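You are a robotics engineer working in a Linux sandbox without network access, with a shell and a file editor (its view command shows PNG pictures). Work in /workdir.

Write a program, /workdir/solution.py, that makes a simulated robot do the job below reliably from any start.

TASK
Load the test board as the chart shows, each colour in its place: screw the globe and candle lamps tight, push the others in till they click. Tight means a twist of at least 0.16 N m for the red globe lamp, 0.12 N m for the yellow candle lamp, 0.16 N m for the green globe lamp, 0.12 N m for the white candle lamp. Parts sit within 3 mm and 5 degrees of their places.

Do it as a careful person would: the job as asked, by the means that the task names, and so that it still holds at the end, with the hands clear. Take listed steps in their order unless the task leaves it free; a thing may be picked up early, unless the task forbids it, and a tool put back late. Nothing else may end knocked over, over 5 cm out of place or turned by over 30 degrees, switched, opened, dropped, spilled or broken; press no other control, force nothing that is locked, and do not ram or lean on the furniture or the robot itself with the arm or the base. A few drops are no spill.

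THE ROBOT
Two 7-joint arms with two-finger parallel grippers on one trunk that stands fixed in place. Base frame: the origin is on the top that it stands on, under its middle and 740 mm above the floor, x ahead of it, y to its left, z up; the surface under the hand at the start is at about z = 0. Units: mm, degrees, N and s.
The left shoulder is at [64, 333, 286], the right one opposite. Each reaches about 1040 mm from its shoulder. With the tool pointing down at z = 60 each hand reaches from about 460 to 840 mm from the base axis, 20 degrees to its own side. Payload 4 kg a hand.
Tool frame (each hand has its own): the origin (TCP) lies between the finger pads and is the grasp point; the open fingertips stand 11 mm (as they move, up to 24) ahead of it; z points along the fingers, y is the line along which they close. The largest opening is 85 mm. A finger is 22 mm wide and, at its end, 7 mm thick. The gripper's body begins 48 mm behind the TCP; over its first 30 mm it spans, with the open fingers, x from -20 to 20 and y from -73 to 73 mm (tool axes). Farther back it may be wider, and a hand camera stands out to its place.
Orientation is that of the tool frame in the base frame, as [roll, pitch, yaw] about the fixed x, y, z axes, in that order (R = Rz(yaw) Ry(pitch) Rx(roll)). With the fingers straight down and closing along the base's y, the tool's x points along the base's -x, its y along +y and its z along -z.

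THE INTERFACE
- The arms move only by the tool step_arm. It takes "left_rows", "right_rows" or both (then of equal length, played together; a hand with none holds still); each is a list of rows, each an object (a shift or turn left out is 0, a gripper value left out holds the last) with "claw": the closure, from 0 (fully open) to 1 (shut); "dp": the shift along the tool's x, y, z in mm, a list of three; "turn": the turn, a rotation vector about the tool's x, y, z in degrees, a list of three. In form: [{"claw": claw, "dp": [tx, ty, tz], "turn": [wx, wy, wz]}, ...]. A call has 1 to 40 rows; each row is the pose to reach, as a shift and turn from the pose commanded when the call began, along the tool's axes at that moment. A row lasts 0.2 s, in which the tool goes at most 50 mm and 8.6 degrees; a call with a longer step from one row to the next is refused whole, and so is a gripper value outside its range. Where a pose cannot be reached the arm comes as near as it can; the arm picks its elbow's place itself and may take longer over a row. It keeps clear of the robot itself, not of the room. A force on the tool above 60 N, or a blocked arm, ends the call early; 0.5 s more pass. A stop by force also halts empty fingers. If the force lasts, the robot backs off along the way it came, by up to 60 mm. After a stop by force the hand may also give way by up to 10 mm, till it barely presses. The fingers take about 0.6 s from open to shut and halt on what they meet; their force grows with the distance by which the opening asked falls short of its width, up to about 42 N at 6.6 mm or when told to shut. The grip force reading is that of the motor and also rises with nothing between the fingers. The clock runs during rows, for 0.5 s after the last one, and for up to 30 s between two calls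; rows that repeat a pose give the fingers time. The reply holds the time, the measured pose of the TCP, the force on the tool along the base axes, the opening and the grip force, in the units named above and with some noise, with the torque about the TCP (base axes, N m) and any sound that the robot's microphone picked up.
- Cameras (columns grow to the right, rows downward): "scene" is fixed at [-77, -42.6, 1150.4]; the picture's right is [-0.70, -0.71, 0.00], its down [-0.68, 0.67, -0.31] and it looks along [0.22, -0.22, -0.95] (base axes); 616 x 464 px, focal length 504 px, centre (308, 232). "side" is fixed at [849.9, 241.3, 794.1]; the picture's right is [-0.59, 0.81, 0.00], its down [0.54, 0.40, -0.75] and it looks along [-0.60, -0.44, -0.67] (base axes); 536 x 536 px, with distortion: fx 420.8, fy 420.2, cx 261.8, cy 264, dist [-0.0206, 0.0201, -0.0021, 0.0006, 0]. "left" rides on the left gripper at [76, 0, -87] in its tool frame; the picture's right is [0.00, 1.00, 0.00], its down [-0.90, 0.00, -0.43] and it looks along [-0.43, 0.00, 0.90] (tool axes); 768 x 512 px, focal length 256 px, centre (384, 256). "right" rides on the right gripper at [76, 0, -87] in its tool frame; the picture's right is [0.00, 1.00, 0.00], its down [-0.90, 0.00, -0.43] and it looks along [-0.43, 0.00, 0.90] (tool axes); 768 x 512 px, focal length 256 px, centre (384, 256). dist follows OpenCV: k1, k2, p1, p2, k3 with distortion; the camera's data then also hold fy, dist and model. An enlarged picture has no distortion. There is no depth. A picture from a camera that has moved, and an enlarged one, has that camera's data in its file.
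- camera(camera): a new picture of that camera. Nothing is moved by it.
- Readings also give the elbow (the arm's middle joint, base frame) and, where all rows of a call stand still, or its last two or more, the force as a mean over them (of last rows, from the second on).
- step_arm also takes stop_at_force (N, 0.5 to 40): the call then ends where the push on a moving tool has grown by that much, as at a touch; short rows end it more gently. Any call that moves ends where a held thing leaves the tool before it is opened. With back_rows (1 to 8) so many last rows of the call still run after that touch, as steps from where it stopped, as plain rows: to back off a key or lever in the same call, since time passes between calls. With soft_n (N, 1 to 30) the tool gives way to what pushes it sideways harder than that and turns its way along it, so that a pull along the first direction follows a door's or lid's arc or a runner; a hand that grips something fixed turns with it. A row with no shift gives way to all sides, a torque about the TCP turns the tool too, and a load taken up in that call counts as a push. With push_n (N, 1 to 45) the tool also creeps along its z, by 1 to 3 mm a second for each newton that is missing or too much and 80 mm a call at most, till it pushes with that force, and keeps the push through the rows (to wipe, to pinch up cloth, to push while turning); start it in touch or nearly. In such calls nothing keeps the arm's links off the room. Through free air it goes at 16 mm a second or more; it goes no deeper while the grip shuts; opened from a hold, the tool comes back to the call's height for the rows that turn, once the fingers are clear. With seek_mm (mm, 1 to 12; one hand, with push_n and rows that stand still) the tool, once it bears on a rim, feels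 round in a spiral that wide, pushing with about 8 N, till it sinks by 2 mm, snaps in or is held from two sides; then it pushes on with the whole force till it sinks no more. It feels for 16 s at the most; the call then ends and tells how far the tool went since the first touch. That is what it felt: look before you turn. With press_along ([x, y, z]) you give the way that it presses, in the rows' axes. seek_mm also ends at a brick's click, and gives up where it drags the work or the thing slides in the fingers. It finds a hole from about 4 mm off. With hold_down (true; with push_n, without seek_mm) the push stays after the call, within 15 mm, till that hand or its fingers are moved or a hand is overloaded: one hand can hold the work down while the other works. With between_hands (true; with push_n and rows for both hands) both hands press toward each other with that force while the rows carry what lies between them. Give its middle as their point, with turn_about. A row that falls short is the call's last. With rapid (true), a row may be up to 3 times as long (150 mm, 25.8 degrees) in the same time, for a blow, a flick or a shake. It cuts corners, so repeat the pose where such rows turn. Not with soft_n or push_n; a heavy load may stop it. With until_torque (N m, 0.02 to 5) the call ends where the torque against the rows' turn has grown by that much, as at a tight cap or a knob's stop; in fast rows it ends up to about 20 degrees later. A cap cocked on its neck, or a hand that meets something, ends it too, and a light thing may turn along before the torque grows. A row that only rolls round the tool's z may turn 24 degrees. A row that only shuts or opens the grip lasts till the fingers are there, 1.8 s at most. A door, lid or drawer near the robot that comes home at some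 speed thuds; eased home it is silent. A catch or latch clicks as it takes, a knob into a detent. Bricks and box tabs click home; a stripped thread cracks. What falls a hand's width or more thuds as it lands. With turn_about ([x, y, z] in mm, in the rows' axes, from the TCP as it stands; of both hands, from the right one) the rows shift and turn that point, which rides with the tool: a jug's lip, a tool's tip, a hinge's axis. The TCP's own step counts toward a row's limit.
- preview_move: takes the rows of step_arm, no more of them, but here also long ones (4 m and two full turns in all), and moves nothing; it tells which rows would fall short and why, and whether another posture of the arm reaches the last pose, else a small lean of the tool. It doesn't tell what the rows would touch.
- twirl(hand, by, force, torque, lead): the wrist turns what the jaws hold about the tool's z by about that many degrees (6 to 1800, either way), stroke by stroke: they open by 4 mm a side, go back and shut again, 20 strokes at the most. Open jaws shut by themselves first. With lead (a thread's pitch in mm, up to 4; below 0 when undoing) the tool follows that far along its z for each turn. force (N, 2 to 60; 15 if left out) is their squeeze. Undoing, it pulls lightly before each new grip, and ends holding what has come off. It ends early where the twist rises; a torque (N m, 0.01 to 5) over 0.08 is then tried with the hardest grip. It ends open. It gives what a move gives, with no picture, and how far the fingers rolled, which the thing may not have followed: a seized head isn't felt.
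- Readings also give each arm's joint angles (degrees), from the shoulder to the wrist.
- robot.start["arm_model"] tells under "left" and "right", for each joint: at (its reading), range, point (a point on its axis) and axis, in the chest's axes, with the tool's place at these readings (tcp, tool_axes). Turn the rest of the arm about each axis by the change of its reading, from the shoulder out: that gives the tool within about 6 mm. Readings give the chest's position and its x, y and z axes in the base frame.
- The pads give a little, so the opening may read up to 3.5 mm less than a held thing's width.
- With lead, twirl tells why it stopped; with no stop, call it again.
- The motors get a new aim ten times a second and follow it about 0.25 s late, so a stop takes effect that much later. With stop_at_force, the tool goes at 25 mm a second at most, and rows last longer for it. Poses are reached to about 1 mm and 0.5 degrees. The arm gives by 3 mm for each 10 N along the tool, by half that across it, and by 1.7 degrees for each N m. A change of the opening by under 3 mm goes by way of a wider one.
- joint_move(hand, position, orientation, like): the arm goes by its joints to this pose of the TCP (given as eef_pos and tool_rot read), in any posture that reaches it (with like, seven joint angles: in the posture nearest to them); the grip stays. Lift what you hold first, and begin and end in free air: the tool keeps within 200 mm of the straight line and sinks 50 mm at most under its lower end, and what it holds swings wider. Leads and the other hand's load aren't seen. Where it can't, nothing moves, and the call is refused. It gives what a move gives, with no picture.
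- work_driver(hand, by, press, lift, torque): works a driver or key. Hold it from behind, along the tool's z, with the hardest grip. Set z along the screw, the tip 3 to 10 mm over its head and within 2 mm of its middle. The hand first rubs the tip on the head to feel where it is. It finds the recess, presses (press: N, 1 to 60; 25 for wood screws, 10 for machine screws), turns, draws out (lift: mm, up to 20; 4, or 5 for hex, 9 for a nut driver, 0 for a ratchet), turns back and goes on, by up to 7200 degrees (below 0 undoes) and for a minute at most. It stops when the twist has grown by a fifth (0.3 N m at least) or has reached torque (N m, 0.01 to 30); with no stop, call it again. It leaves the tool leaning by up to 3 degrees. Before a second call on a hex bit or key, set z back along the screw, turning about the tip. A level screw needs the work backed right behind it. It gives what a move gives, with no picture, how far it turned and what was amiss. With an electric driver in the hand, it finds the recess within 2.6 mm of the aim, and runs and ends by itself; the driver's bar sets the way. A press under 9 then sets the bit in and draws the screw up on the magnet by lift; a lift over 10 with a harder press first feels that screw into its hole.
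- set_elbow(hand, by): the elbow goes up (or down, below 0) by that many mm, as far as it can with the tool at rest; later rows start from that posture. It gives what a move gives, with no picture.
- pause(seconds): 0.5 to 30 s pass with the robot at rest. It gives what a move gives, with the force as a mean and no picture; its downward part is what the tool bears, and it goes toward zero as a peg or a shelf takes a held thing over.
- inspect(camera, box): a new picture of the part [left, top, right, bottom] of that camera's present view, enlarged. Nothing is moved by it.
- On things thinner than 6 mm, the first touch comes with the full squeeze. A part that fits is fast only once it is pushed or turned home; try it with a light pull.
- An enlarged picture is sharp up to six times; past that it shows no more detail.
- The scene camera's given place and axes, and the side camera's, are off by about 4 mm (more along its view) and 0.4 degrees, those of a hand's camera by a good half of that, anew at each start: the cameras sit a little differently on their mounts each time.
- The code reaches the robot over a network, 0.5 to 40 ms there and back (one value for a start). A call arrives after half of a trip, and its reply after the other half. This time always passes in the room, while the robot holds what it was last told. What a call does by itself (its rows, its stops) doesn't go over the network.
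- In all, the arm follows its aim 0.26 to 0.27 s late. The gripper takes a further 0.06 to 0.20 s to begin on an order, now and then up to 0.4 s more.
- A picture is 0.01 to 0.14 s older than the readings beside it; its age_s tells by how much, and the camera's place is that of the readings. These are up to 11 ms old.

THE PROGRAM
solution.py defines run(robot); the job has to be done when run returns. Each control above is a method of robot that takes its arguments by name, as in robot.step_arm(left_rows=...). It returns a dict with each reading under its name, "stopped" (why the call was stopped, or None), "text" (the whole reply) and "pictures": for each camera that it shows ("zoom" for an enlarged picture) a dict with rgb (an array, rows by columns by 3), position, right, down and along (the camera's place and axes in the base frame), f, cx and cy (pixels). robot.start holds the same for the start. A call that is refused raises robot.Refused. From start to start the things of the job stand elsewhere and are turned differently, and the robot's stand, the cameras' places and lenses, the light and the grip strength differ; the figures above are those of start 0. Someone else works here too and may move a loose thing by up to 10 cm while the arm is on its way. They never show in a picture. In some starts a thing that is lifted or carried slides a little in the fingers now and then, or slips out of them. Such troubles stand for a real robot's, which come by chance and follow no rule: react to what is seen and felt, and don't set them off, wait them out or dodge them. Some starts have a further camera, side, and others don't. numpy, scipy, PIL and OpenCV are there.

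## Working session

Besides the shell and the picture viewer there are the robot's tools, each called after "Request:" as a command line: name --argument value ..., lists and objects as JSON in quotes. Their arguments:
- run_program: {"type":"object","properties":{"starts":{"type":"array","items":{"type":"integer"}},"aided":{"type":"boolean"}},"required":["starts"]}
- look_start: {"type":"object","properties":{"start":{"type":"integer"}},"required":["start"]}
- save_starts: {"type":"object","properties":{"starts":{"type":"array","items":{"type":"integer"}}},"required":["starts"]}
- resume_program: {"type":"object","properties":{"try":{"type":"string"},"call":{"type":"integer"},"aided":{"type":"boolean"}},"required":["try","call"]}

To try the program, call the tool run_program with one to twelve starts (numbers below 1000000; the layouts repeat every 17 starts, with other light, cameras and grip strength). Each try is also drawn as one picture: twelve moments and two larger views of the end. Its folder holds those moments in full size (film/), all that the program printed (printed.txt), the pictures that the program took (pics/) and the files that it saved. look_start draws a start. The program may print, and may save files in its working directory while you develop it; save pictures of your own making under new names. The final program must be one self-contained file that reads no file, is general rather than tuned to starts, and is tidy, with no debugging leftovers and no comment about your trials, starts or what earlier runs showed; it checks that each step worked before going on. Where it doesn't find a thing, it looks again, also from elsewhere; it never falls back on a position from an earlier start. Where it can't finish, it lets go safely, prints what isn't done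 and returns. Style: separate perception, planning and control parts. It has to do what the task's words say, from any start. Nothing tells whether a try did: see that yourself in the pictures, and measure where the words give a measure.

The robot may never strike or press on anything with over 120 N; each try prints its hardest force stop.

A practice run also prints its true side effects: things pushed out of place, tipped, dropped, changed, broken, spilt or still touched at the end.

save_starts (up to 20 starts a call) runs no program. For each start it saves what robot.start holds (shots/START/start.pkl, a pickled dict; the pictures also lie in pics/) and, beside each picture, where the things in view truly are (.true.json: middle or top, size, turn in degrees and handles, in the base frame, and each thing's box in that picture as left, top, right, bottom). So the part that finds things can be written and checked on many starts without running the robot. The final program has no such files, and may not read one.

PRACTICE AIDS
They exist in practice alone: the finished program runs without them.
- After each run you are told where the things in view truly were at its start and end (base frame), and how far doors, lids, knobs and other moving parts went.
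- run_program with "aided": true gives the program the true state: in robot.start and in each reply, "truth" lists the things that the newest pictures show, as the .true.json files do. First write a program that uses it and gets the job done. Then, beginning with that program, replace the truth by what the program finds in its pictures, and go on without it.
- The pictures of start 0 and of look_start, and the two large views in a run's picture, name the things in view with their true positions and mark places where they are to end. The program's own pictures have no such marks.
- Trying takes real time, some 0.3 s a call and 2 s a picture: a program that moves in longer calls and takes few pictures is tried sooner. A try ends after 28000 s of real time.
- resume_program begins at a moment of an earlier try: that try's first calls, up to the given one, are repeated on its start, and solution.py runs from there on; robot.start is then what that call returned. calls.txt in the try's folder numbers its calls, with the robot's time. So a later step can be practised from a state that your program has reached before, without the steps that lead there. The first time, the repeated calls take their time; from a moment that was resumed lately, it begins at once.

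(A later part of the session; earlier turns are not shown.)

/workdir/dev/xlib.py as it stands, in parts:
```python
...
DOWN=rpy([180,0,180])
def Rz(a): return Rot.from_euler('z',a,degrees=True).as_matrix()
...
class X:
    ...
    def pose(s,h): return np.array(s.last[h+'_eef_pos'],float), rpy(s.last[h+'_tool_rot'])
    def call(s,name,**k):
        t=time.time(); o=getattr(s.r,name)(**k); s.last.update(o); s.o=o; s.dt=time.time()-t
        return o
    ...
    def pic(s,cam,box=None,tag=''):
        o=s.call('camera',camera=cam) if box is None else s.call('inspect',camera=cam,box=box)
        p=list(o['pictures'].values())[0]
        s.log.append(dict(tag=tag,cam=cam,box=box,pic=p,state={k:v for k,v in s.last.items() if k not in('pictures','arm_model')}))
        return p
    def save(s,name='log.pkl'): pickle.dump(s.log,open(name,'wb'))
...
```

View /workdir/v/a.png

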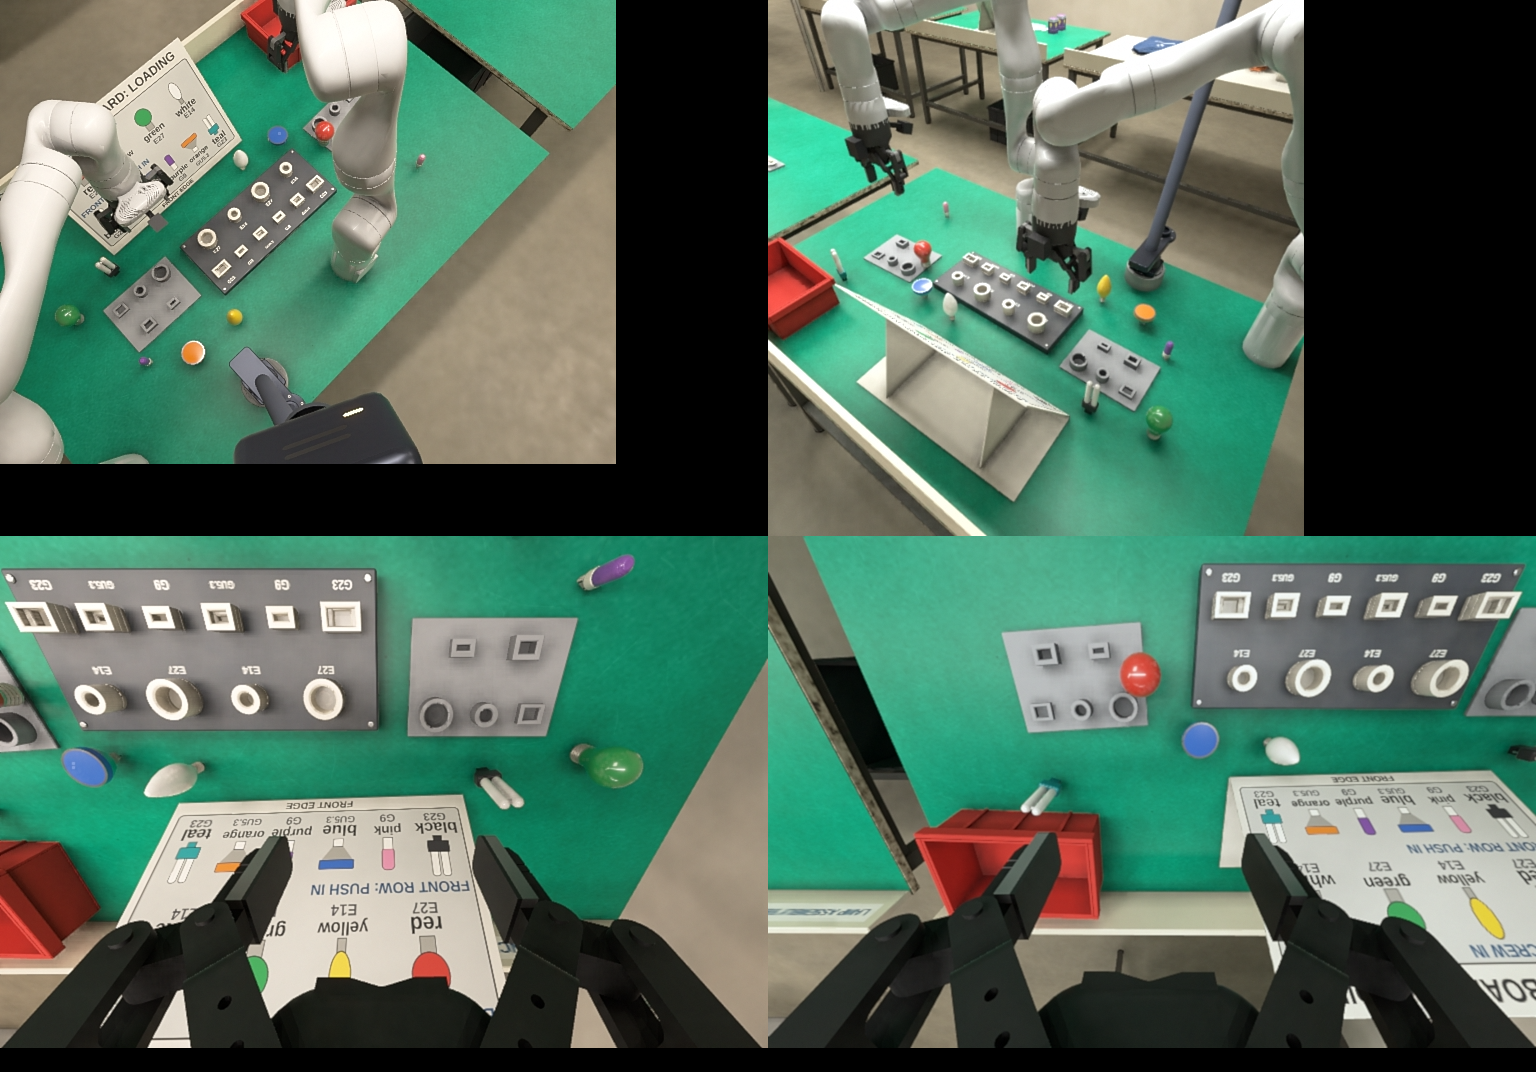

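```bash
cd /workdir; ls runs/007_start0; grep -n "^go" runs/007_start0/printed.txt | cut -c1-220 | head -40; grep -n -i "stroke\|screw" runs/007_start0/printed.txt | cut -c1-260 | head -30; head -c 1500 runs/007_start0/calls.txt; cat solution.py | tail -70
```

```text
calls.txt
film
film.png
pics
printed.txt
solution.py
1:go left [398 207 215] err [-0.9  1.1  0.5] 0.37 None t 312.3 J [-33.3, 39.6, -85.1, 108.5, 41.8, 72.6, 24.5] F [0.1, -0.2, 0.0] pics [] 3.84
3:go left [398 207 170] err [-0.3 -0.4  0.4] 0.59 None t 313.3 J [-29.8, 43.2, -80.0, 112.3, 46.5, 67.6, 21.4] F [-0.7, 0.3, 0.0] pics [] 1.08
5:go left [398 207 130] err [ 0.1  0.2 -0.2] 0.41 None t 314.3 J [-27.0, 45.4, -74.7, 116.2, 51.8, 61.5, 17.3] F [-0.9, 0.6, -0.4] pics [] 1.03
7:go left [398 207  90] err [0.  0.2 0.4] 0.24 None t 315.1 J [-24.5, 49.2, -70.0, 118.7, 57.5, 57.2, 12.9] F [0.0, 0.0, 0.9] pics [] 0.93
9:go left [398 207 215] err [ 0.  -0.5  1.4] 0.37 None t 316.4 J [-33.1, 39.6, -85.0, 108.2, 41.6, 72.7, 24.8] F [0.7, 0.3, 1.0] pics [] 1.52
10:go left [300   0 215] err [-1.5  1.  -2. ] 0.28 None t 318.3 J [9.2, 38.5, -73.0, 100.2, 38.9, 71.7, -2.0] F [0.3, 0.0, -1.0] pics [] 1.86
11:go left [145 -47 215] err [ 0.9 -0.5 -0.3] 0.28 None t 320.1 J [30.7, 34.1, -71.0, 103.5, 34.8, 68.4, -22.4] F [0.9, 0.3, -0.4] pics [] 1.93
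12:go left [145 -47  60] err [ 0.2 -0.7 -1. ] 0.45 None t 321.4 J [41.5, 46.6, -54.0, 115.4, 53.1, 47.0, -37.6] F [0.0, -0.1, -0.8] pics [] 1.54
13:go left [145 -47  60] err [ 1.  -0.1 -0.5] 0.3 None t 323.2 J [41.8, 46.5, -53.9, 115.4, 53.2, 47.4, -37.3] F [1.0, -0.8, 0.4] pics [] 0.85
15:go left [145 -47 215] err [-1.3  0.  -0.7] 0.0 None t 325.6 J [31.1, 33.8, -70.9, 103.9, 34.9, 68.0, -23.0] F [0.5, -0.3, -0.2] pics [] 2.45
16:go left [ 324.9 -208.   215. ] err [ 1.6 -0.2  0.5] 0.17 None t 327.6 J [42.5, 54.9, -58.5, 56.3, 44.7, 88.0, 2.4] F [-1.0, -0.3, -1.2] pics [] 3.16
17:go left [ 324.9 -208.   113. ] err [-0.3 -0.2 -0.9] 0.17 None t 328.7 J [41.0, 60.8, -56.0, 66.2, 48.8, 75.6, -2.6] F [0.7, -0.8, 0.1] pics [] 2.44
84:go left [ 324.5 -207.3  215. ] err [ 0.8 -0.5 -1.1] 0.0 None t 417.3 J [91.2, 58.5, 77.0, 60.5, -56.9, 94.9, -87.8] F [1.2, -0.1, -0.2] pics [] 1.16
86:go left [350 150 260] err [-0.5 -1.3  0.9] 0.0 None t 420.6 J [96.5, 32.5, 98.5, 109.2, -33.4, 78.3, -44.0] F [0.1, 0.5, 0.0] pics [] 2.72
87:go right [ 322 -505  215] err [-0.7 -1.3  1.4] 0.22 None t 423.2 J [-3.8, 7.8, 34.3, 117.6, -5.2, 56.0, -94.4] F [0.2, 0.6, 0.3] pics [] 1.97
89:go right [ 322 -505   76] err [-0.2 -0.3 -2.3] 0.24 None t 424.5 J [-14.8, 26.4, 25.2, 129.8, -23.5, 28.2, -76.1] F [0.5, 0.6, -0.8] pics [] 1.57
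90:go right [ 322 -505   76] err [ 0.5  0.3 -0.3] 0.17 None t 426.3 J [-14.5, 26.0, 25.5, 129.8, -23.5, 28.4, -76.5] F [-0.1, 0.3, 0.1] pics [] 0.93
92:go right [ 322 -505  215] err [ 0.9  0.6 -0.4] 0.1 None t 430.1 J [-2.4, 8.1, 35.7, 117.9, -5.8, 55.6, -94.0] F [0.9, -0.9, -0.5] pics [] 2.04
93:go right [ 324.9 -124.   215. ] err [ 0.2 -0.6 -0.7] 0.1 None t 433.4 J [39.4, 10.1, 2.2, 113.9, -0.4, 55.8, -172.2] F [0.1, -0.2, -1.0] pics [] 3.17
94:go right [ 324.9 -124.   123. ] err [0.1 0.7 0.7] 0.1 None t 435.3 J [44.6, 19.7, 8.6, 122.6, -4.7, 37.8, -167.9] F [-0.1, -0.8, -0.6] pics [] 2.07
95:go right [ 324.9 -124.   123. ] err [0.  0.5 0.7] 0.0 None t 437.0 J [44.5, 19.7, 8.6, 122.6, -4.7, 37.8, -167.9] F [-0.8, 0.1, -0.6] pics [] 0.91
162:go right [ 325.1 -124.   215. ] err [-0.2 -0.3 -0.7] 0.22 None t 525.2 J [-9.5, 19.3, -59.7, 112.7, 19.5, 58.4, -43.6] F [0.5, -0.3, -0.9] pics [] 1.11
21:stroke t 336.5 p [324.9, -207.9, 95.1] [-179.7, 0.0, 89.8] w 33.7 g 41.5 F [0.4, -0.2, -1.3] T [0.0, 0.16, -0.03] stop None {} 5.4
26:stroke t 344.1 p [325.1, -207.4, 93.7] [179.9, 0.2, 89.8] w 33.5 g 41.6 F [-0.9, -0.5, 0.8] T [0.03, 0.07, 0.02] stop None {} 3.7
31:stroke t 352.6 p [325.1, -208.4, 92.5] [179.9, 0.3, 89.8] w 33.8 g 41.6 F [-1.7, -1.1, -0.1] T [-0.08, 0.12, -0.04] stop None {} 4.8
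36:stroke t 360.9 p [325.1, -207.5, 90.9] [180.0, 0.1, 89.7] w 33.4 g 41.8 F [0.2, 1.4, -0.5] T [-0.03, 0.07, 0.03] stop None {} 4.0
41:stroke t 368.6 p [325.1, -207.6, 90.0] [-180.0, 0.2, 89.7] w 33.7 g 42.1 F [-3.6, 3.7, -0.3] T [-0.08, 0.21, 0.0] stop None {} 3.9
46:stroke t 377.9 p [324.8, -207.5, 88.6] [-180.0, 0.4, 103.9] w 33.7 g 41.4 F [-1.3, 0.5, 0.1] T [0.04, 0.01, -0.14] stop stopped in row 10 (left hand): the torque grew by the amount asked; the commanded pose is now the measured one {'stopped in row 10 (left 
51:stroke t 383.7 p [324.7, -207.4, 88.4] [180.0, -0.3, -76.5] w 33.6 g 42.1 F [-0.4, 0.0, 0.7] T [0.0, 0.02, -0.19] stop stopped in row 2 (left hand): the torque grew by the amount asked; the commanded pose is now the measured one {'stopped in row 2 (left han
99:stroke t 441.7 p [325.6, -124.2, 108.5] [179.9, 0.2, 159.9] w 48.4 g 40.7 F [2.1, -1.4, -0.4] T [0.06, 0.01, 0.06] stop None {'right hand out of reach, approached as far as the arm can': 'row 4 (row 4: the arm would meet the other arm; short by 0.0 mm and 7
104:stroke t 449.7 p [325.2, -124.0, 107.7] [180.0, 0.2, 159.9] w 48.4 g 40.4 F [-0.1, -4.7, 1.3] T [-0.02, 0.03, -0.02] stop None {} 4.5
109:stroke t 458.8 p [325.2, -124.0, 105.8] [179.9, 0.3, 159.9] w 48.5 g 41.3 F [-0.4, -3.7, 1.1] T [-0.01, 0.06, -0.01] stop None {} 5.0
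114:stroke t 466.8 p [325.8, -124.1, 103.6] [180.0, 0.4, 159.7] w 48.2 g 40.8 F [0.3, -4.1, 1.5] T [-0.09, 0.08, 0.02] stop None {} 3.0
119:stroke t 475.9 p [325.4, -124.0, 101.9] [-180.0, 0.3, 159.7] w 48.3 g 41.1 F [0.8, -4.6, -0.1] T [-0.01, 0.11, 0.03] stop None {} 4.0
124:stroke t 484.8 p [325.2, -124.0, 100.5] [179.9, 0.2, 159.8] w 48.5 g 40.9 F [1.7, -5.0, 0.4] T [-0.03, 0.09, 0.02] stop None {} 5.0
129:stroke t 493.1 p [324.8, -124.5, 99.6] [179.8, 0.0, -115.8] w 48.5 g 41.2 F [0.8, -0.8, 0.8] T [-0.06, 0.02, -0.15] stop stopped in row 7 (right hand): the torque grew by the amount asked; the commanded pose is now the measured one {'stopped in row 7 (righ
1 2.6 s step_arm
2 4.3 s step_arm
3 5.6 s step_arm
4 6.5 s step_arm
5 9.5 s step_arm
6 10.8 s step_arm
7 12.1 s step_arm
8 13.1 s step_arm
9 14.9 s step_arm
10 15.8 s step_arm
11 17.0 s step_arm
12 17.7 s step_arm
13 21.0 s step_arm
14 21.9 s step_arm
15 23.0 s step_arm
16 23.8 s step_arm
17 27.4 s step_arm
18 28.4 s step_arm
19 29.5 s step_arm
20 30.4 s step_arm
21 33.7 s step_arm
22 34.6 s step_arm
23 36.1 s step_arm
24 36.9 s step_arm
25 40.2 s step_arm
26 41.0 s step_arm
27 42.2 s step_arm
28 42.9 s step_arm
29 46.2 s step_arm
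30 47.0 s step_arm
31 48.1 s step_arm
32 50.6 s step_arm
33 52.0 s step_arm
34 52.7 s step_arm
35 53.7 s pause
36 54.4 s step_arm
37 56.1 s step_arm
38 57.6 s step_arm
39 57.6 s camera
40 61.2 s step_arm
41 62.7 s step_arm
42 63.7 s pause
43 64.4 s step_arm
44 68.6 s step_arm
45 69.5 s step_arm
46 70.4 s step_arm
47 71.4 s pause
48 72.2 s step_arm
49 75.3 s step_arm
50 76.0 s step_arm
51 76.8 s step_arm
52 77.8 s pause
53 78.5 s step_arm
54 81.8 s step_arm
55 82.7 s step_arm
56 83.4 s step_arm
57 84.5 s pause
58 85.2 s step_arm
59 88.2 s step_arm
60 88.9 s step_arm
61 89.6 s step_arm
62 90.7 s pause
63 91.4 s step_arm
64 94.4 s step_arm
65 95.2 s step_arm
66 95.9 s step_arm
67 96.9 s pause
68 97.6 s step_arm
69 101.0 s step_arm
70 102.0 s step_arm
71 102.7 s step_arm
72 103.7 s pause
73 104.4 s step_arm
74 104.4 s camera
75 109.0 s step_arm
76 111.2 s step_arm
77 113.3 s step_arm
78 115.4 s step_arm
79 115.5 s camera
80 116.8 s step_arm
81 118.3 s s        n=int(max(1,np.ceil(np.linalg.norm(dp)/v),np.ceil(np.linalg.norm(rv)/w)))
        rows=[dict(dp=list(dp*i/n),turn=list(rv*i/n)) for i in range(1,n+1)]
        if claw is not None:
            for r in rows: r['claw']=claw
        return rows
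    def go(s,h,p,R=None,v=40,w=8,claw=None,**k):
        if R is None: R=s.pose(h)[1]
        o=s.call('step_arm',**{h+'_rows':s.rows(h,p,R,v,w,claw)},**k)
        q,Q=s.pose(h)
        print('go',h,np.round(p,1),'err',np.round(q-p,1),round(np.degrees(Rot.from_matrix(R.T@Q).magnitude()),2),o['stopped'],'t',o['t'],'J',o[h+'_joint angles'],'F',o[h+'_contact_force'],'pics',list(o.get('pictures',{})),round(s.dt,2))
        return o
    def pic(s,cam,box=None,tag=''):
        o=s.call('camera',camera=cam) if box is None else s.call('inspect',camera=cam,box=box)
        p=list(o['pictures'].values())[0]
        s.log.append(dict(tag=tag,cam=cam,box=box,pic=p,state={k:v for k,v in s.last.items() if k not in('pictures','arm_model')}))
        return p
    def save(s,name='log.pkl'): pickle.dump(s.log,open(name,'wb'))
def proj(p,X):
    d=np.atleast_2d(X)-p['position']; z=d@p['along']
    return np.c_[p['cx']+p['f']*(d@p['right'])/z,p['cy']+p['f']*(d@p['down'])/z]
def zoom(x,h,P,k,tag):
    pos,R=x.pose(h)
    cam=dict(position=pos+R@[76,0,-87],right=R@[0,1,0],down=R@[-.9026,0,-.4304],along=R@[-.4304,0,.9026],f=256,cx=384,cy=256)
    u,v=proj(cam,np.array(P,float))[0]; w=384/k; hh=256/k
    u=np.clip(u,w,768-w); v=np.clip(v,hh,512-hh)
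    return x.pic(h,[int(u-w),int(v-hh),int(u+w),int(v+hh)],tag)
def show(x,h,tag=''):
    o=x.last
    print(tag,'t',o['t'],'p',o[h+'_eef_pos'],o[h+'_tool_rot'],'w',o[h+'_width'],'g',o[h+'_grasp_force'],'F',o[h+'_contact_force'],'T',o[h+'_torque'],'stop',x.o['stopped'],{k:v for k,v in x.o.items() if not k.startswith(('left_','right_','chest','truth','pictures','text','left joints','right joints')) and k not in('t','stopped')},round(x.dt,1))
def claw(x,h,c,n=1): 
    x.call('step_arm',**{h+'_rows':[dict(claw=c)]*n}); show(x,h,'claw%.2f'%c)
def touch(x,h,dz,f=3,v=2,tag='touch',**k):
    p,R=x.pose(h); x.call('step_arm',**{h+'_rows':x.rows(h,p+[0,0,-dz],R,v=v)},stop_at_force=f,**k); show(x,h,tag)
def fine(x,h,p,R):
    x.go(h,p,R); x.call('pause',seconds=.5)
    if np.linalg.norm(x.pose(h)[0]-p)>.4: x.go(h,p,R)
def tr(x,n):
    x.pic('scene'); t=[t for t in x.last['truth'] if t['name'].startswith(n)]; print('TRUTH',[(a['centre'],a['yaw'],a['tilt'],a['foot_top_z']) for a in t])
def T(x,n):
    return [t for t in x.last['truth'] if t['name'].startswith(n)][0]
def screw(x,h,n,q,lead,zg,c):
    top=50
    x.go(h,[q[0],q[1],215]); 
    fine(x,h,[q[0],q[1],top+zg+3],x.pose(h)[1]); touch(x,h,24,3,1.5,'centre'); tr(x,n)
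    for s in range(7):
        p,R=x.pose(h)
        lim=[v for k,v in x.o.items() if 'allow' in k]; print('LIM',lim,x.last[h+'_joint angles'])
        A=180
        rows=[dict(dp=[0,0,lead*a/360],turn=[0,0,a]) for a in range(18,A+1,18)]
        x.call('step_arm',**{h+'_rows':rows},until_torque=.1); show(x,h,'stroke'); tr(x,n)
        if x.o['stopped']: break
        claw(x,h,c); x.call('step_arm',**{h+'_rows':[dict(turn=[0,0,-a]) for a in range(18,A+1,18)]}); claw(x,h,1)
    for s in range(14):
        x.call('step_arm',**{h+'_rows':[dict(turn=[0,0,3.5])]+[dict(turn=[0,0,3.5])]*5}); show(x,h,'creep'); print('   yaw',T(x,n)['yaw'],T(x,n)['foot_top_z'])
        if 'heard' in x.o or abs(x.last[h+'_torque'][2])>1.2: break
    claw(x,h,c); x.go(h,x.pose(h)[0]*[1,1,0]+[0,0,215]); tr(x,n)
def run(robot):
    x=X(robot); h='left'
    R=Rz(90)@DOWN
    x.go(h,[398,207,215],R,claw=.15); tr(x,'green')
    for z in (170,130,90):
        x.go(h,[398,207,z],R); tr(x,'green')
    x.go(h,[398,207,215],R)
    x.go(h,[300,0,215],Rz(90)@DOWN)
    x.go(h,[145,-47,215],Rz(90)@DOWN,claw=.3); fine(x,h,[145,-47,60],Rz(90)@DOWN); claw(x,h,1); x.go(h,[145,-47,215])
    screw(x,h,'yellow',[324.9,-208],2.8,60,.5)
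    x.go(h,[350,150,260])
    h='right'
    x.go(h,[322,-505,215],Rz(45)@DOWN,claw=.15); tr(x,'red'); fine(x,h,[322,-505,76],Rz(45)@DOWN); claw(x,h,1); x.go(h,[322,-505,215])
    screw(x,h,'red',[324.9,-124],3.6,70,.3)
```

```bash
cd /workdir; cat > dev/k1.py <<'E'
import sys; sys.path.insert(0,'dev')
from xlib import *
import re
d=pickle.load(open('shots/0/start.pkl','rb'))
def fk(h,q):
    m=d['arm_model'][h]; R=np.eye(3); t=np.array(d['chest position'],float); P=[];A=[]
    for a,p,dq in zip(np.array(m['axis']),np.array(m['point']),np.array(q)-m['at']):
        P.append(R@p+t);A.append(R@a)
        Q=Rot.from_rotvec(a/np.linalg.norm(a)*dq,degrees=True).as_matrix()
        t=t+R@(p-Q@p); R=R@Q
    p=R@m['tcp']+t; T=R@np.array(m['tool_axes']).T
    P=np.array(P);A=np.array(A)
    return p,T,np.r_[np.cross(A,p-P).T/1000,A.T],P
def track(h,q,p1,R1,W=np.ones(7)):
    q=np.array(q,float); p0,R0,_,_=fk(h,q); rv=Rot.from_matrix(R1@R0.T).as_rotvec()
    for s in np.r_[np.linspace(0,1,60),1,1]:
        p,R,J,_=fk(h,q); e=np.r_[(p0+s*(p1-p0)-p)/1000,Rot.from_matrix(Rot.from_rotvec(rv*s).as_matrix()@R0@R.T).as_rotvec()]
        q+=np.degrees(W*(np.linalg.pinv(J*W)@e))
    return q
if __name__=='__main__':
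  for run in ('007','006','005','004'):
    prev={}
    for l in open(f'runs/{run}_start0/printed.txt'):
        m=re.match(r'go (\w+) .* J (\[.*?\])',l)
        if not m: continue
        h=m[1]; q=np.array(eval(m[2]))
        if h in prev and abs(q-prev[h]).max()>25:
            p,R,_,_=fk(h,q); qq=track(h,prev[h],p,R); print(run,h,'dq',(q-prev[h]).round(0),'err',(qq-q).round(0),'j3',q[2],'j7',q[6])
        prev[h]=q
E
python dev/k1.py | head -60
```

```text
007 left dq [ 42.  -1.  12.  -8.  -3.  -1. -27.] err [ 0. -0.  0.  0. -0. -0.  0.] j3 -73.0 j7 -2.0
007 left dq [ 11.  21.  12. -48.  10.  20.  25.] err [-0.  0. -1. -0.  1.  0. -0.] j3 -58.5 j7 2.4
007 left dq [  50.   -2.  133.   -6. -106.   19.  -85.] err [ -40.  -12. -106.   -2.   78.  -16.  -43.] j3 77.0 j7 -87.8
007 left dq [  5. -26.  22.  49.  24. -17.  44.] err [ 0. -1. -1.  0.  1. -1. -1.] j3 98.5 j7 -44.0
007 right dq [-11.  19.  -9.  12. -18. -28.  18.] err [-0. -0. -0. -0.  0. -0. -0.] j3 25.2 j7 -76.1
007 right dq [ 12. -18.  10. -12.  18.  27. -18.] err [-1. -0. -1. -0.  0. -0. -0.] j3 35.7 j7 -94.0
007 right dq [ 42.   2. -34.  -4.   5.   0. -78.] err [ 1. -0.  1.  0. -0.  0.  0.] j3 2.2 j7 -172.2
007 right dq [-54.  -0. -68. -10.  24.  21. 124.] err [ 28.  -8.  37.   1. -14.  -3.  16.] j3 -59.7 j7 -43.6
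006 left dq [  6. -41.   1.  64.  -2. -23. -34.] err [ 1. -0.  1.  0. -0.  0.  0.] j3 -1.8 j7 80.8
006 left dq [  2.  20.   2.  13.  -1. -33.   0.] err [-1.  0. -2. -0.  2.  0. -2.] j3 0.4 j7 80.9
006 left dq [ -3. -24.  -2. -15.   0.  39.   0.] err [ 2. -0.  2.  0. -0.  0.  0.] j3 -2.2 j7 80.8
006 left dq [   6.   67.    1. -121.    0.   53.   10.] err [-0. -0. -1.  1.  1. -0. -0.] j3 -0.9 j7 90.9
006 left dq [  2.  -4.   7.  30.  -6. -25. -24.] err [-1.  0. -4. -0.  4. -0. -1.] j3 5.9 j7 67.2
006 left dq [-16. -72.   9. 122.   1. -51. -16.] err [ 2. -0.  1.  0.  0.  0. -0.] j3 8.9 j7 75.1
006 left dq [ -2.  24.  -0.  15. -10. -38.  10.] err [-2. -0. -2. -0.  2. -0. -3.] j3 8.6 j7 85.5
006 left dq [  7. -27.   5. -16.  12.  43. -13.] err [ 1. -0.  1.  0.  0.  0. -0.] j3 10.4 j7 75.3
006 left dq [ -4.  66. -78. -86.  55.  41. 100.] err [ 12. -11.  50.   1. -42. -11.  16.] j3 -67.4 j7 175.2
006 left dq [ -2.   5.   7.  12.  -1. -15. -29.] err [-0.  1. -2. -0.  1.  1. -1.] j3 -60.5 j7 146.2
006 left dq [-64.  -5. -24.  51.   1.  -6.  -0.] err [-0. -7.  8. -0. -6. -7.  5.] j3 -93.4 j7 175.5
006 left dq [ 34.  -3.   7.  -5.  -3.  -3. -18.] err [-0.  0. -0. -0.  0.  0. -0.] j3 -87.3 j7 157.3
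006 left dq [  0.   2.   8.   7.   2. -12. -27.] err [ 0. -0.  0.  0. -0. -0.  0.] j3 -78.8 j7 130.1
006 left dq [-48.  19. -34.  20.  10.  24.  17.] err [ -7. -15.  15.  -0.  -8. -18.  12.] j3 -118.6 j7 175.1
006 left dq [ 80.  -4.  40. -85.   8.  -5. -76.] err [ 0. -0.  2.  0. -2. -0.  0.] j3 -78.3 j7 99.1
006 left dq [-26.  -6. -30.  79.  -8.  -7.  31.] err [-0. -1.  1. -0. -1. -2.  1.] j3 -105.0 j7 130.0
006 left dq [  8.   0.  24. -47.   3.   1. -45.] err [-0.  0. -0. -0.  0.  0. -0.] j3 -80.8 j7 85.0
006 left dq [ 17. -23.  54.  -9. -50.  -7. -41.] err [-13.  13. -47.  -1.  37.  13. -18.] j3 -22.7 j7 39.7
005 right dq [-20.  15.  -3.  14. -44.   9.  47.] err [ 0.  0.  0.  0. -0.  0.  0.] j3 22.1 j7 -26.7
005 left dq [-14.  -1. -24.  -1.  14.  -1.  79.] err [ 1. -0.  2.  0. -1.  0.  1.] j3 1.0 j7 124.4
005 left dq [-30. -20.   6.  31.  -2. -11.  38.] err [ 0. -0.  0.  0. -0.  0.  0.] j3 7.4 j7 162.1
005 left dq [ -7.  15.  -8.  11.   3. -25.  -2.] err [ 5. -0.  7.  0. -6.  0.  6.] j3 -0.8 j7 159.7
005 left dq [ -3. -17.  -4. -12.  -2.  29.   2.] err [ 2. -0.  2.  0. -1. -0.  1.] j3 -7.7 j7 158.0
005 left dq [ 36.  20.  -3. -32.   4.  12. -39.] err [-1.  0. -1. -0.  1.  0. -1.] j3 -10.8 j7 118.9
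005 left dq [ 13.  -1.  21.   1. -12.  -0. -80.] err [ 0.  0.  1.  0. -0.  0.  0.] j3 10.4 j7 39.2
005 left dq [-44. -20. -13.  30.   7. -11. 119.] err [ 1. -0.  2.  0. -0. -0.  0.] j3 -3.0 j7 158.2
005 left dq [ -1.  16.  -1.  11.   2. -27.  -2.] err [ 1. -0.  1.  0. -1. -0.  1.] j3 -4.0 j7 156.7
005 left dq [ -1. -16.  -1. -11.  -2.  27.   2.] err [-0.  0. -0. -0.  0.  0. -0.] j3 -5.2 j7 158.9
005 left dq [ 12.  -0.  21.   0. -12.   0. -80.] err [ 0.  0.  1.  0. -0.  0.  0.] j3 11.0 j7 39.6
005 left dq [-31.  -9. -16.  16.   8.  -7.  96.] err [-1.  0. -1. -0.  1.  0. -1.] j3 -4.5 j7 135.8
005 left dq [ 10. -27.  -1.  34.  -4.  -7. -57.] err [ 1. -0.  1.  0.  0. -0. -0.] j3 -9.2 j7 77.6
005 left dq [  6.  24.   5.  15.   6. -38.  -7.] err [-1.  0. -2. -0.  2.  0. -2.] j3 -4.6 j7 70.8
005 left dq [ -8. -28.  -7. -17.  -7.  45.   7.] err [ 2. -0.  2.  0.  0. -0. -0.] j3 -9.3 j7 77.0
005 left dq [  7.  37.  -8. -50.  11.  14.  39.] err [-1.  0. -1. -0.  1.  0. -0.] j3 -17.3 j7 115.8
005 left dq [ 13.  -2.  23.   1. -14.  -0. -78.] err [-1. -0. -2. -0.  1. -0. -1.] j3 6.1 j7 37.3
005 left dq [-11. -36.  -6.  50.   4. -14.  39.] err [ 3. -0.  3.  0.  0. -0. -0.] j3 -0.4 j7 76.2
005 left dq [  1.  26.   1.  16.  -1. -42.   1.] err [-1.  0. -1. -0.  2. -0. -2.] j3 0.7 j7 77.0
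005 left dq [ -2. -26.  -2. -16.   1.  42.  -1.] err [ 2. -0.  2.  0.  0. -0. -0.] j3 -0.9 j7 76.3
005 left dq [  6.  21.   6.  14.   6. -34.  -6.] err [-1.  0. -1. -0.  2.  0. -2.] j3 -7.1 j7 87.9
005 left dq [ -8. -24.  -8. -15.  -8.  40.   8.] err [ 3. -0.  3.  0. -0. -0.  0.] j3 -13.6 j7 93.8
005 left dq [ -7.  30.   5. -44.   3.  14.  26.] err [-1.  0. -2. -0.  1.  0. -1.] j3 -8.3 j7 120.1
005 left dq [ 14.  -1.  22.   1. -13.  -0. -79.] err [-0. -0. -1. -0.  0. -0. -0.] j3 14.2 j7 41.0
005 left dq [  0. -29. -20.  42.   8. -14.  54.] err [ 3. -0.  3.  0. -0.  0.  0.] j3 -6.3 j7 94.6
005 left dq [  4.  23.   4.  14.   4. -37.  -3.] err [-1.  0. -1. -0.  1.  0. -2.] j3 -2.4 j7 91.5
005 left dq [ -5. -23.  -5. -14.  -3.  37.   3.] err [ 3. -0.  3.  0. -0. -0.  0.] j3 -7.4 j7 94.8
005 left dq [ -2. -16.  -2. -12.  -3.  28.   3.] err [ 0. -0.  0.  0. -0. -0.  0.] j3 -8.9 j7 99.7
005 left dq [-17.  16.   4. -26.  -0.  10.  22.] err [ 0. -0.  0.  0. -0. -0.  0.] j3 -4.9 j7 121.6
005 left dq [ 12.   0.  21.   0. -12.   1. -80.] err [ 0.  0.  1.  0. -0.  0.  0.] j3 16.1 j7 41.9
005 left dq [  5. -16. -24.  25.  12. -11.  58.] err [ 1. -0.  1.  0. -0. -0.  0.] j3 -8.2 j7 100.2
005 left dq [  2.  14.   3.  12.   3. -26.  -3.] err [-0.  0. -0. -0.  0.  0. -0.] j3 -5.5 j7 97.6
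005 left dq [ -4. -14.  -4. -12.  -2.  26.   2.] err [ 2. -0.  2.  0. -1. -0.  1.] j3 -9.9 j7 99.2
004 left dq [  5.  31.  -1. -65.  -0.  34.  -8.] err [ 0. -0.  2.  0. -2.  0.  0.] j3 2.3 j7 113.6
```

```bash
cd /workdir
cat dev/xlib.py > solution.py; cat >> solution.py <<'E'
def ref(h,p,psi):
    b=np.array([60,330 if h=='left' else -330]); az=np.degrees(np.arctan2(p[1]-b[1],p[0]-b[0]))
    return az+180-psi
def go2(x,T,v=45,w=8):
    rows={}; n=1
    for h,(p,y0,y1) in T.items():
        p0,R0=x.pose(h); n=max(n,np.ceil(np.linalg.norm(p-p0)/v),np.ceil(abs(y1-y0)/w))
    n=int(n)
    for h,(p,y0,y1) in T.items():
        p0,R0=x.pose(h)
        rows[h+'_rows']=[dict(dp=list(R0.T@(np.array(p)-p0)*i/n),turn=list(Rot.from_matrix(R0.T@Rz(y0+(y1-y0)*i/n)@DOWN).as_rotvec(degrees=True))) for i in range(1,n+1)]
    o=x.call('step_arm',**rows); print('go2',n,o['t'],round(x.dt,1),o['stopped'],o['left_joint angles'],o['right_joint angles'],[k for k in o if 'reach' in k])
def run(robot):
    t0=time.time(); print('wall',t0%10000)
    x=X(robot)
    by=(x.last['left_eef_pos'][1]+x.last['right_eef_pos'][1])/2
    cr=[t for t in x.last['truth'] if 'crate' in t['name']]
    by=cr[0]['centre'][1]+460 if cr else by
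    H=('left','right'); yaw={h:0 for h in H}
    def to(T):
        Q={}
        for h,(p,y) in T.items(): Q[h]=(np.array(p,float),yaw[h],y); yaw[h]=y
        go2(x,Q)
    to({h:(x.pose(h)[0]*[1,1,0]+[0,0,340],0) for h in H})
    for c in H+('scene',): x.pic(c,tag='s0')
    sg={'left':1,'right':-1}
    for k,(px,dy,yw) in enumerate([(330,170,80),(330,400,90),(420,400,180),(380,170,180)]):
        T={}
        for h in H:
            p=np.array([px,by+sg[h]*dy,340.]); b=np.array([60,330*sg[h],340]); 
            T[h]=(p,-sg[h]*yw*-1)
        to(T)
        for c in H: x.pic(c,tag='s%d'%(k+1))
    x.pic('scene',tag='s5')
    x.save()
    h='left'
    for k in range(3):
        p,R=x.pose(h); q=p+[(-40,30,-50),(30,20,-30),(10,-50,0)][k]
        x.call('step_arm',left_rows=x.rows(h,q,R)); e=[x.pose(h)[0]-q]
        for i in range(2): x.call('pause',seconds=.5); e.append(x.pose(h)[0]-q)
        for i in range(2): x.call('step_arm',left_rows=[{}]); e.append(x.pose(h)[0]-q)
        for i in range(3): x.call('step_arm',left_rows=x.rows(h,q,R)); e.append(x.pose(h)[0]-q)
        print('settle',np.round(e,1).tolist())
    for a,st in ((120,24),(-240,-24),(120,12)):
        t=x.last['t']; x.call('step_arm',left_rows=[dict(turn=[0,0,b]) for b in np.arange(st,a+np.sign(a),st).tolist()]); print('roll',a,round(x.last['t']-t,1),x.last['left_joint angles'],x.last['left_elbow'],x.last['left_tool_rot'])
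    t=x.last['t']; x.call('set_elbow',hand=h,by=200); print('elbow',round(x.last['t']-t,1),x.last['left_joint angles'],x.last['left_elbow'],x.o['text'][:150])
    print('wall',time.time()%10000,time.time()-t0,x.last['t'])
E
```

```text
(no output)
```

Request:
run_program --starts '[1,3,5,6]' --aided true

```text
start 1: the program crashed; ended at 4 s after 8 calls; force stops 0; side effects: none; picture: runs/008_start1/film.png
truly, at the start (base frame, mm): blue spot lamp middle [359.0, -641.0, 24.0], turned 173.0 degrees; orange spot lamp middle [378.0, -65.0, 24.0], turned -115.0 degrees; pink capsule lamp middle [294.0, -343.0, 27.0], turned -108.0 degrees; purple capsule lamp middle [120.0, 17.0, 29.0], turned 95.0 degrees; red globe lamp middle [415.0, -315.0, 44.0], turned 7.0 degrees; yellow candle lamp middle [532.0, 244.0, 47.0], turned 15.0 degrees; green globe lamp middle [85.0, 169.0, 44.0], turned -37.0 degrees; white candle lamp middle [140.0, -419.0, 47.0], turned 80.0 degrees; black tube lamp middle [420.0, 58.0, 51.0], turned -20.0 degrees; teal tube lamp middle [407.0, -203.0, 51.0], turned 47.0 degrees; lamp carrier middle [329.0, -455.0, 13.0], turned -89.0 degrees; loading chart middle [573.0, -138.0, 133.0], turned -94.0 degrees; parts crate middle [620.0, -610.0, 45.0], turned -92.0 degrees; lamp carrier middle [310.0, 165.0, 13.0], turned -90.0 degrees
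truly, at the end (base frame, mm): blue spot lamp middle [359.0, -641.0, 24.0], turned 173.0 degrees; orange spot lamp middle [378.0, -65.0, 24.0], turned -115.0 degrees; pink capsule lamp middle [294.0, -343.0, 27.0], turned -108.0 degrees; purple capsule lamp middle [120.0, 17.0, 29.0], turned 95.0 degrees; red globe lamp middle [415.0, -315.0, 44.0], turned 7.0 degrees; yellow candle lamp middle [532.0, 244.0, 47.0], turned 15.0 degrees; green globe lamp middle [85.0, 169.0, 44.0], turned -37.0 degrees; white candle lamp middle [140.0, -419.0, 47.0], turned 80.0 degrees; black tube lamp middle [420.0, 58.0, 51.0], turned -20.0 degrees; teal tube lamp middle [407.0, -203.0, 51.0], turned 47.0 degrees; lamp carrier middle [329.0, -455.0, 13.0], turned -89.0 degrees; lamp carrier middle [310.0, 165.0, 13.0], turned -90.0 degrees; loading chart middle [573.0, -138.0, 133.0], turned -94.0 degrees
wall 8173.203309297562
go2 2 1.0 1.1 None [52.6, 27.4, 0.4, 64.5, -0.2, 88.2, 127.9] [50.7, 21.3, 91.6, 95.4, -21.4, 85.5, -137.3] []
go2 10 3.5 1.9 None [59.2, 14.8, 13.4, 83.3, -3.5, 82.2, 62.1] [60.2, 48.7, 130.3, 104.8, -36.8, 107.7, -175.4] ['right hand out of reach, approached as far as the arm can']
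Traceback (most recent call last):
  File "solution.py", line 86, in run
    to(T)
    ~~^^^
  File "solution.py", line 77, in to
    go2(x,Q)
    ~~~^^^^^
  File "solution.py", line 66, in go2
    o=x.call('step_arm',**rows); print('go2',n,o['t'],round(x.dt,1),o['stopped'],o['left_joint angles'],o['right_joint angles'],[k for k in o if 'reach' in k])
  File "solution.py", line 13, in call
    t=time.time(); o=getattr(s.r,name)(**k); s.last.update(o); s.o=o; s.dt=time.time()-t
                     ~~~~~~~~~~~~~~~~~^^^^^
Refused: row 1 steps farther than a row can; nothing moved

start 3: the program ran to its end; ended at 42 s after 45 calls; force stops 0; side effects: none; picture: runs/008_start3/film.png
truly, at the start (base frame, mm): blue spot lamp middle [379.0, -273.0, 24.0], turned 33.0 degrees; orange spot lamp middle [117.0, 431.0, 24.0], turned -100.0 degrees; pink capsule lamp middle [47.0, -165.0, 29.0], turned -159.0 degrees; purple capsule lamp middle [195.0, 421.0, 29.0], turned -162.0 degrees; red globe lamp middle [157.0, -92.0, 44.0], turned -92.0 degrees; yellow candle lamp middle [171.0, 518.0, 47.0], turned -105.0 degrees; green globe lamp middle [271.0, 442.0, 22.0], turned 148.0 degrees; white candle lamp middle [142.0, -239.0, 47.0], turned -97.0 degrees; black tube lamp middle [426.0, 208.0, 51.0], turned 14.0 degrees; teal tube lamp middle [429.0, -115.0, 51.0], turned 117.0 degrees; loading chart middle [575.0, 120.0, 133.0], turned -94.0 degrees; lamp carrier middle [310.0, -115.0, 13.0], turned -90.0 degrees; parts crate middle [620.0, -260.0, 45.0], turned -92.0 degrees; lamp carrier middle [338.0, 541.0, 13.0], turned -101.0 degrees
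truly, at the end (base frame, mm): blue spot lamp middle [379.0, -273.0, 24.0], turned 33.0 degrees; orange spot lamp middle [117.0, 431.0, 24.0], turned -100.0 degrees; pink capsule lamp middle [47.0, -165.0, 29.0], turned -159.0 degrees; purple capsule lamp middle [195.0, 421.0, 29.0], turned -162.0 degrees; red globe lamp middle [157.0, -92.0, 44.0], turned -92.0 degrees; yellow candle lamp middle [171.0, 518.0, 47.0], turned -105.0 degrees; green globe lamp middle [271.0, 442.0, 22.0], turned 148.0 degrees; white candle lamp middle [142.0, -239.0, 47.0], turned -97.0 degrees; black tube lamp middle [426.0, 208.0, 51.0], turned 14.0 degrees; teal tube lamp middle [429.0, -115.0, 51.0], turned 117.0 degrees; lamp carrier middle [338.0, 541.0, 13.0], turned -101.0 degrees; loading chart middle [575.0, 120.0, 133.0], turned -94.0 degrees; lamp carrier middle [310.0, -115.0, 13.0], turned -90.0 degrees
wall 8172.319283246994
go2 2 1.1 1.0 None [-37.6, 25.5, -67.7, 83.8, 23.6, 86.2, 150.4] [3.5, 20.4, -36.1, 79.4, 11.9, 83.9, 140.9] []
go2 10 3.8 2.0 None [-66.1, -6.5, -50.1, 104.2, -5.1, 79.9, 117.0] [37.0, 21.3, -24.3, 75.6, 8.6, 85.1, 39.1] []
go2 6 5.9 1.5 None [-77.0, 13.7, -40.2, 88.0, 8.9, 81.8, 126.6] [11.6, -1.1, -13.3, 102.4, -0.4, 78.3, 65.6] []
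go2 12 8.9 2.2 None [-51.6, 20.8, -22.0, 76.6, 7.6, 84.1, 30.1] [14.4, 10.4, -6.4, 88.9, 1.4, 80.9, -20.9] []
go2 6 11.6 2.3 None [-35.2, 3.5, -30.0, 97.4, 1.9, 79.5, 4.9] [40.2, 24.4, -13.7, 70.3, 5.6, 86.0, -53.2] []
settle [[-0.1, -1.8, -1.0], [0.0, -2.0, -0.7], [0.0, -2.0, -0.7], [0.0, -2.0, -0.7], [0.0, -2.0, -0.7], [-0.6, -0.6, 0.6], [0.0, 0.4, 0.0], [-0.9, 1.1, 0.0]]
settle [[-1.9, -0.9, 0.8], [-2.4, -0.8, 1.1], [-2.4, -0.8, 1.1], [-2.4, -0.8, 1.1], [-2.4, -0.8, 1.1], [0.4, 0.3, 0.0], [0.3, 0.3, 0.2], [0.3, 0.3, 0.2]]
settle [[-1.1, 1.0, 0.8], [-1.1, 1.4, 0.9], [-1.1, 1.4, 0.8], [-1.1, 1.4, 0.8], [-1.1, 1.4, 0.8], [0.7, -0.5, -0.3], [0.6, -0.3, -0.2], [0.2, -0.1, -0.8]]
roll 120 2.4 [-66.3, 41.9, -100.1, 108.5, 41.6, 82.8, 76.6] [157.6, 587.5, 603.6] [-180.0, 0.1, -120.1]
roll -240 4.0 [3.5, 5.4, 11.9, 110.5, -1.2, 63.9, -111.5] [100.7, 331.7, 705.9] [179.7, 0.1, 120.4]
roll 120 2.6 [-24.7, 6.3, -19.4, 109.7, 2.7, 64.1, 4.5] [98.7, 352.9, 702.8] [-179.6, -0.3, -0.3]
elbow 0.9 [-24.6, 6.3, -19.4, 109.7, 2.7, 64.1, 4.2] [97.6, 356.4, 703.0] t: 42.1
left_eef_pos: [382.2, 370.6, 259.2]
left_tool_rot: [-179.7, -0.2, 0.0]
left_contact_force: [0.6, -0.7, -0.5]
left_torque: [0.02, 0.03, -0.01]

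wall 8223.419991016388 51.100709676742554 42.1

start 5: the program ran to its end; ended at 41 s after 45 calls; force stops 0; side effects: none; picture: runs/008_start5/film.png
truly, at the start (base frame, mm): blue spot lamp middle [464.0, -218.0, 24.0], turned 136.0 degrees; orange spot lamp middle [234.0, 437.0, 30.0], turned 0.0 degrees; pink capsule lamp middle [212.0, -97.0, 35.0], turned 29.0 degrees; purple capsule lamp middle [386.0, 217.0, 29.0], turned -169.0 degrees; red globe lamp middle [381.0, -108.0, 44.0], turned -29.0 degrees; yellow candle lamp middle [189.0, 285.0, 47.0], turned -131.0 degrees; green globe lamp middle [423.0, 555.0, 44.0], turned -45.0 degrees; white candle lamp middle [188.0, 74.0, 47.0], turned 35.0 degrees; black tube lamp middle [428.0, 284.0, 8.0], turned -160.0 degrees; teal tube lamp middle [457.0, -131.0, 51.0], turned 81.0 degrees; loading chart middle [573.0, 199.0, 133.0], turned -73.0 degrees; parts crate middle [620.0, -260.0, 45.0], turned -92.0 degrees; lamp carrier middle [189.0, -129.0, 13.0], turned -73.0 degrees; lamp carrier middle [271.0, 522.0, 13.0], turned -71.0 degrees
truly, at the end (base frame, mm): blue spot lamp middle [464.0, -218.0, 24.0], turned 136.0 degrees; orange spot lamp middle [234.0, 437.0, 30.0], turned 0.0 degrees; pink capsule lamp middle [212.0, -97.0, 35.0], turned 29.0 degrees; purple capsule lamp middle [386.0, 217.0, 29.0], turned -169.0 degrees; red globe lamp middle [381.0, -108.0, 44.0], turned -29.0 degrees; yellow candle lamp middle [189.0, 285.0, 47.0], turned -131.0 degrees; green globe lamp middle [423.0, 555.0, 44.0], turned -45.0 degrees; white candle lamp middle [188.0, 74.0, 47.0], turned 35.0 degrees; black tube lamp middle [428.0, 284.0, 8.0], turned -160.0 degrees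; teal tube lamp middle [457.0, -131.0, 51.0], turned 81.0 degrees; loading chart middle [573.0, 199.0, 133.0], turned -73.0 degrees; lamp carrier middle [271.0, 522.0, 13.0], turned -71.0 degrees; lamp carrier middle [189.0, -129.0, 13.0], turned -73.0 degrees
wall 8172.712098836899
go2 2 1.2 1.2 None [122.6, -34.5, 71.4, 100.1, 32.5, 91.8, 126.3] [20.0, 24.3, -22.4, 71.0, 9.1, 86.3, 138.7] []
go2 10 3.8 2.3 None [80.5, -23.0, 63.3, 106.3, 20.3, 85.0, 79.0] [45.1, 19.7, -11.6, 77.1, 3.7, 83.6, 43.5] []
go2 6 5.8 1.9 None [77.3, -38.1, 80.8, 91.2, 37.6, 94.8, 94.9] [23.9, -1.1, -1.5, 101.4, 0.1, 79.8, 64.7] []
go2 12 8.7 2.0 None [102.5, -29.2, 115.6, 78.4, 26.2, 88.2, 15.1] [23.7, 10.1, 5.1, 89.1, -1.0, 80.9, -18.6] []
go2 6 11.3 2.0 None [94.6, 0.1, 104.0, 100.5, 0.1, 79.4, 9.3] [48.6, 23.3, 0.7, 70.8, -0.4, 85.9, -47.8] []
settle [[1.5, 1.2, -1.0], [1.7, 1.2, -0.6], [1.7, 1.2, -0.6], [1.7, 1.2, -0.6], [1.7, 1.2, -0.6], [0.6, -0.5, 0.8], [-1.1, 0.8, -0.8], [0.0, 1.2, 0.4]]
settle [[0.7, 0.3, 0.5], [0.3, 0.2, 0.7], [0.3, 0.2, 0.7], [0.3, 0.2, 0.7], [0.3, 0.2, 0.7], [-0.4, -1.0, -0.3], [0.3, 0.7, -0.2], [-0.8, 0.5, -0.1]]
settle [[0.2, -1.3, -0.4], [0.2, -0.9, -0.3], [0.2, -0.8, -0.3], [0.2, -0.8, -0.3], [0.2, -0.8, -0.3], [0.2, 0.4, 0.7], [0.1, 0.2, -0.4], [0.4, -0.7, 0.7]]
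roll 120 2.0 [112.8, -50.9, 68.0, 112.4, 46.5, 91.4, 66.1] [193.5, 624.5, 556.4] [-179.7, 0.3, -119.9]
roll -240 3.9 [116.5, -6.7, 121.4, 112.1, 6.5, 64.3, -118.2] [93.9, 362.2, 705.0] [179.7, 0.0, 120.5]
roll 120 2.5 [101.8, -24.5, 87.7, 112.4, 26.2, 70.3, -23.7] [105.3, 491.7, 668.6] [179.9, -0.4, 0.2]
elbow 1.5 [104.7, -11.6, 104.0, 112.3, 12.5, 65.2, -6.0] [94.2, 401.8, 700.2] t: 41.1
left_eef_pos: [378.1, 368.1, 260.1]
left_tool_rot: [180.0, -0.2, 0.3]
left_contact_force: [0.2, 0.6, 0.1]
left_torque: [0.0, 0.01, 0.04]
left_
wall 8224.719720602036 52.00762367248535 41.1

start 6: the program crashed; ended at 4 s after 8 calls; force stops 0; side effects: none; picture: runs/008_start6/film.png
truly, at the start (base frame, mm): blue spot lamp middle [190.0, -592.0, 24.0], turned -109.0 degrees; orange spot lamp middle [498.0, 79.0, 24.0], turned -74.0 degrees; pink capsule lamp middle [480.0, -622.0, 29.0], turned 27.0 degrees; purple capsule lamp middle [179.0, -69.0, 29.0], turned 110.0 degrees; red globe lamp middle [388.0, -204.0, 44.0], turned 38.0 degrees; yellow candle lamp middle [399.0, 229.0, 47.0], turned 11.0 degrees; green globe lamp middle [138.0, 93.0, 44.0], turned -164.0 degrees; white candle lamp middle [297.0, -735.0, 47.0], turned -171.0 degrees; black tube lamp middle [84.0, 24.0, 51.0], turned 130.0 degrees; teal tube lamp middle [412.0, -274.0, 51.0], turned 12.0 degrees; parts crate middle [620.0, -710.0, 45.0], turned -92.0 degrees; lamp carrier middle [310.0, -565.0, 13.0], turned -90.0 degrees; loading chart middle [573.0, -244.0, 133.0], turned -86.0 degrees; lamp carrier middle [310.0, 65.0, 13.0], turned -90.0 degrees
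truly, at the end (base frame, mm): blue spot lamp middle [190.0, -592.0, 24.0], turned -109.0 degrees; orange spot lamp middle [498.0, 79.0, 24.0], turned -74.0 degrees; pink capsule lamp middle [480.0, -622.0, 29.0], turned 27.0 degrees; purple capsule lamp middle [179.0, -69.0, 29.0], turned 110.0 degrees; red globe lamp middle [388.0, -204.0, 44.0], turned 38.0 degrees; yellow candle lamp middle [399.0, 229.0, 47.0], turned 11.0 degrees; green globe lamp middle [138.0, 93.0, 44.0], turned -164.0 degrees; white candle lamp middle [297.0, -735.0, 47.0], turned -171.0 degrees; black tube lamp middle [84.0, 24.0, 51.0], turned 130.0 degrees; teal tube lamp middle [412.0, -274.0, 51.0], turned 12.0 degrees; lamp carrier middle [310.0, -565.0, 13.0], turned -90.0 degrees; lamp carrier middle [310.0, 65.0, 13.0], turned -90.0 degrees; loading chart middle [573.0, -244.0, 133.0], turned -86.0 degrees
wall 8172.791006803513
go2 3 1.2 1.1 None [38.6, 46.0, 3.6, 30.6, -2.6, 103.4, 143.3] [-6.5, 28.4, 35.4, 66.8, -16.0, 89.4, -141.3] []
go2 10 4.3 2.8 None [61.7, 27.0, 14.9, 65.4, -6.6, 88.3, 63.8] [45.9, 42.5, 122.3, 102.4, -35.6, 101.2, -175.1] ['left hand out of reach, approached as far as the arm can']
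Traceback (most recent call last):
  File "solution.py", line 86, in run
    to(T)
    ~~^^^
  File "solution.py", line 77, in to
    go2(x,Q)
    ~~~^^^^^
  File "solution.py", line 66, in go2
    o=x.call('step_arm',**rows); print('go2',n,o['t'],round(x.dt,1),o['stopped'],o['left_joint angles'],o['right_joint angles'],[k for k in o if 'reach' in k])
  File "solution.py", line 13, in call
    t=time.time(); o=getattr(s.r,name)(**k); s.last.update(o); s.o=o; s.dt=time.time()-t
                     ~~~~~~~~~~~~~~~~~^^^^^
Refused: row 1 steps farther than a row can; nothing moved
```

```bash
ls /workdir/runs
```

```text
002_start0
004_start0
005_start0
006_start0
007_start0
008_start1
008_start3
008_start5
008_start6
```

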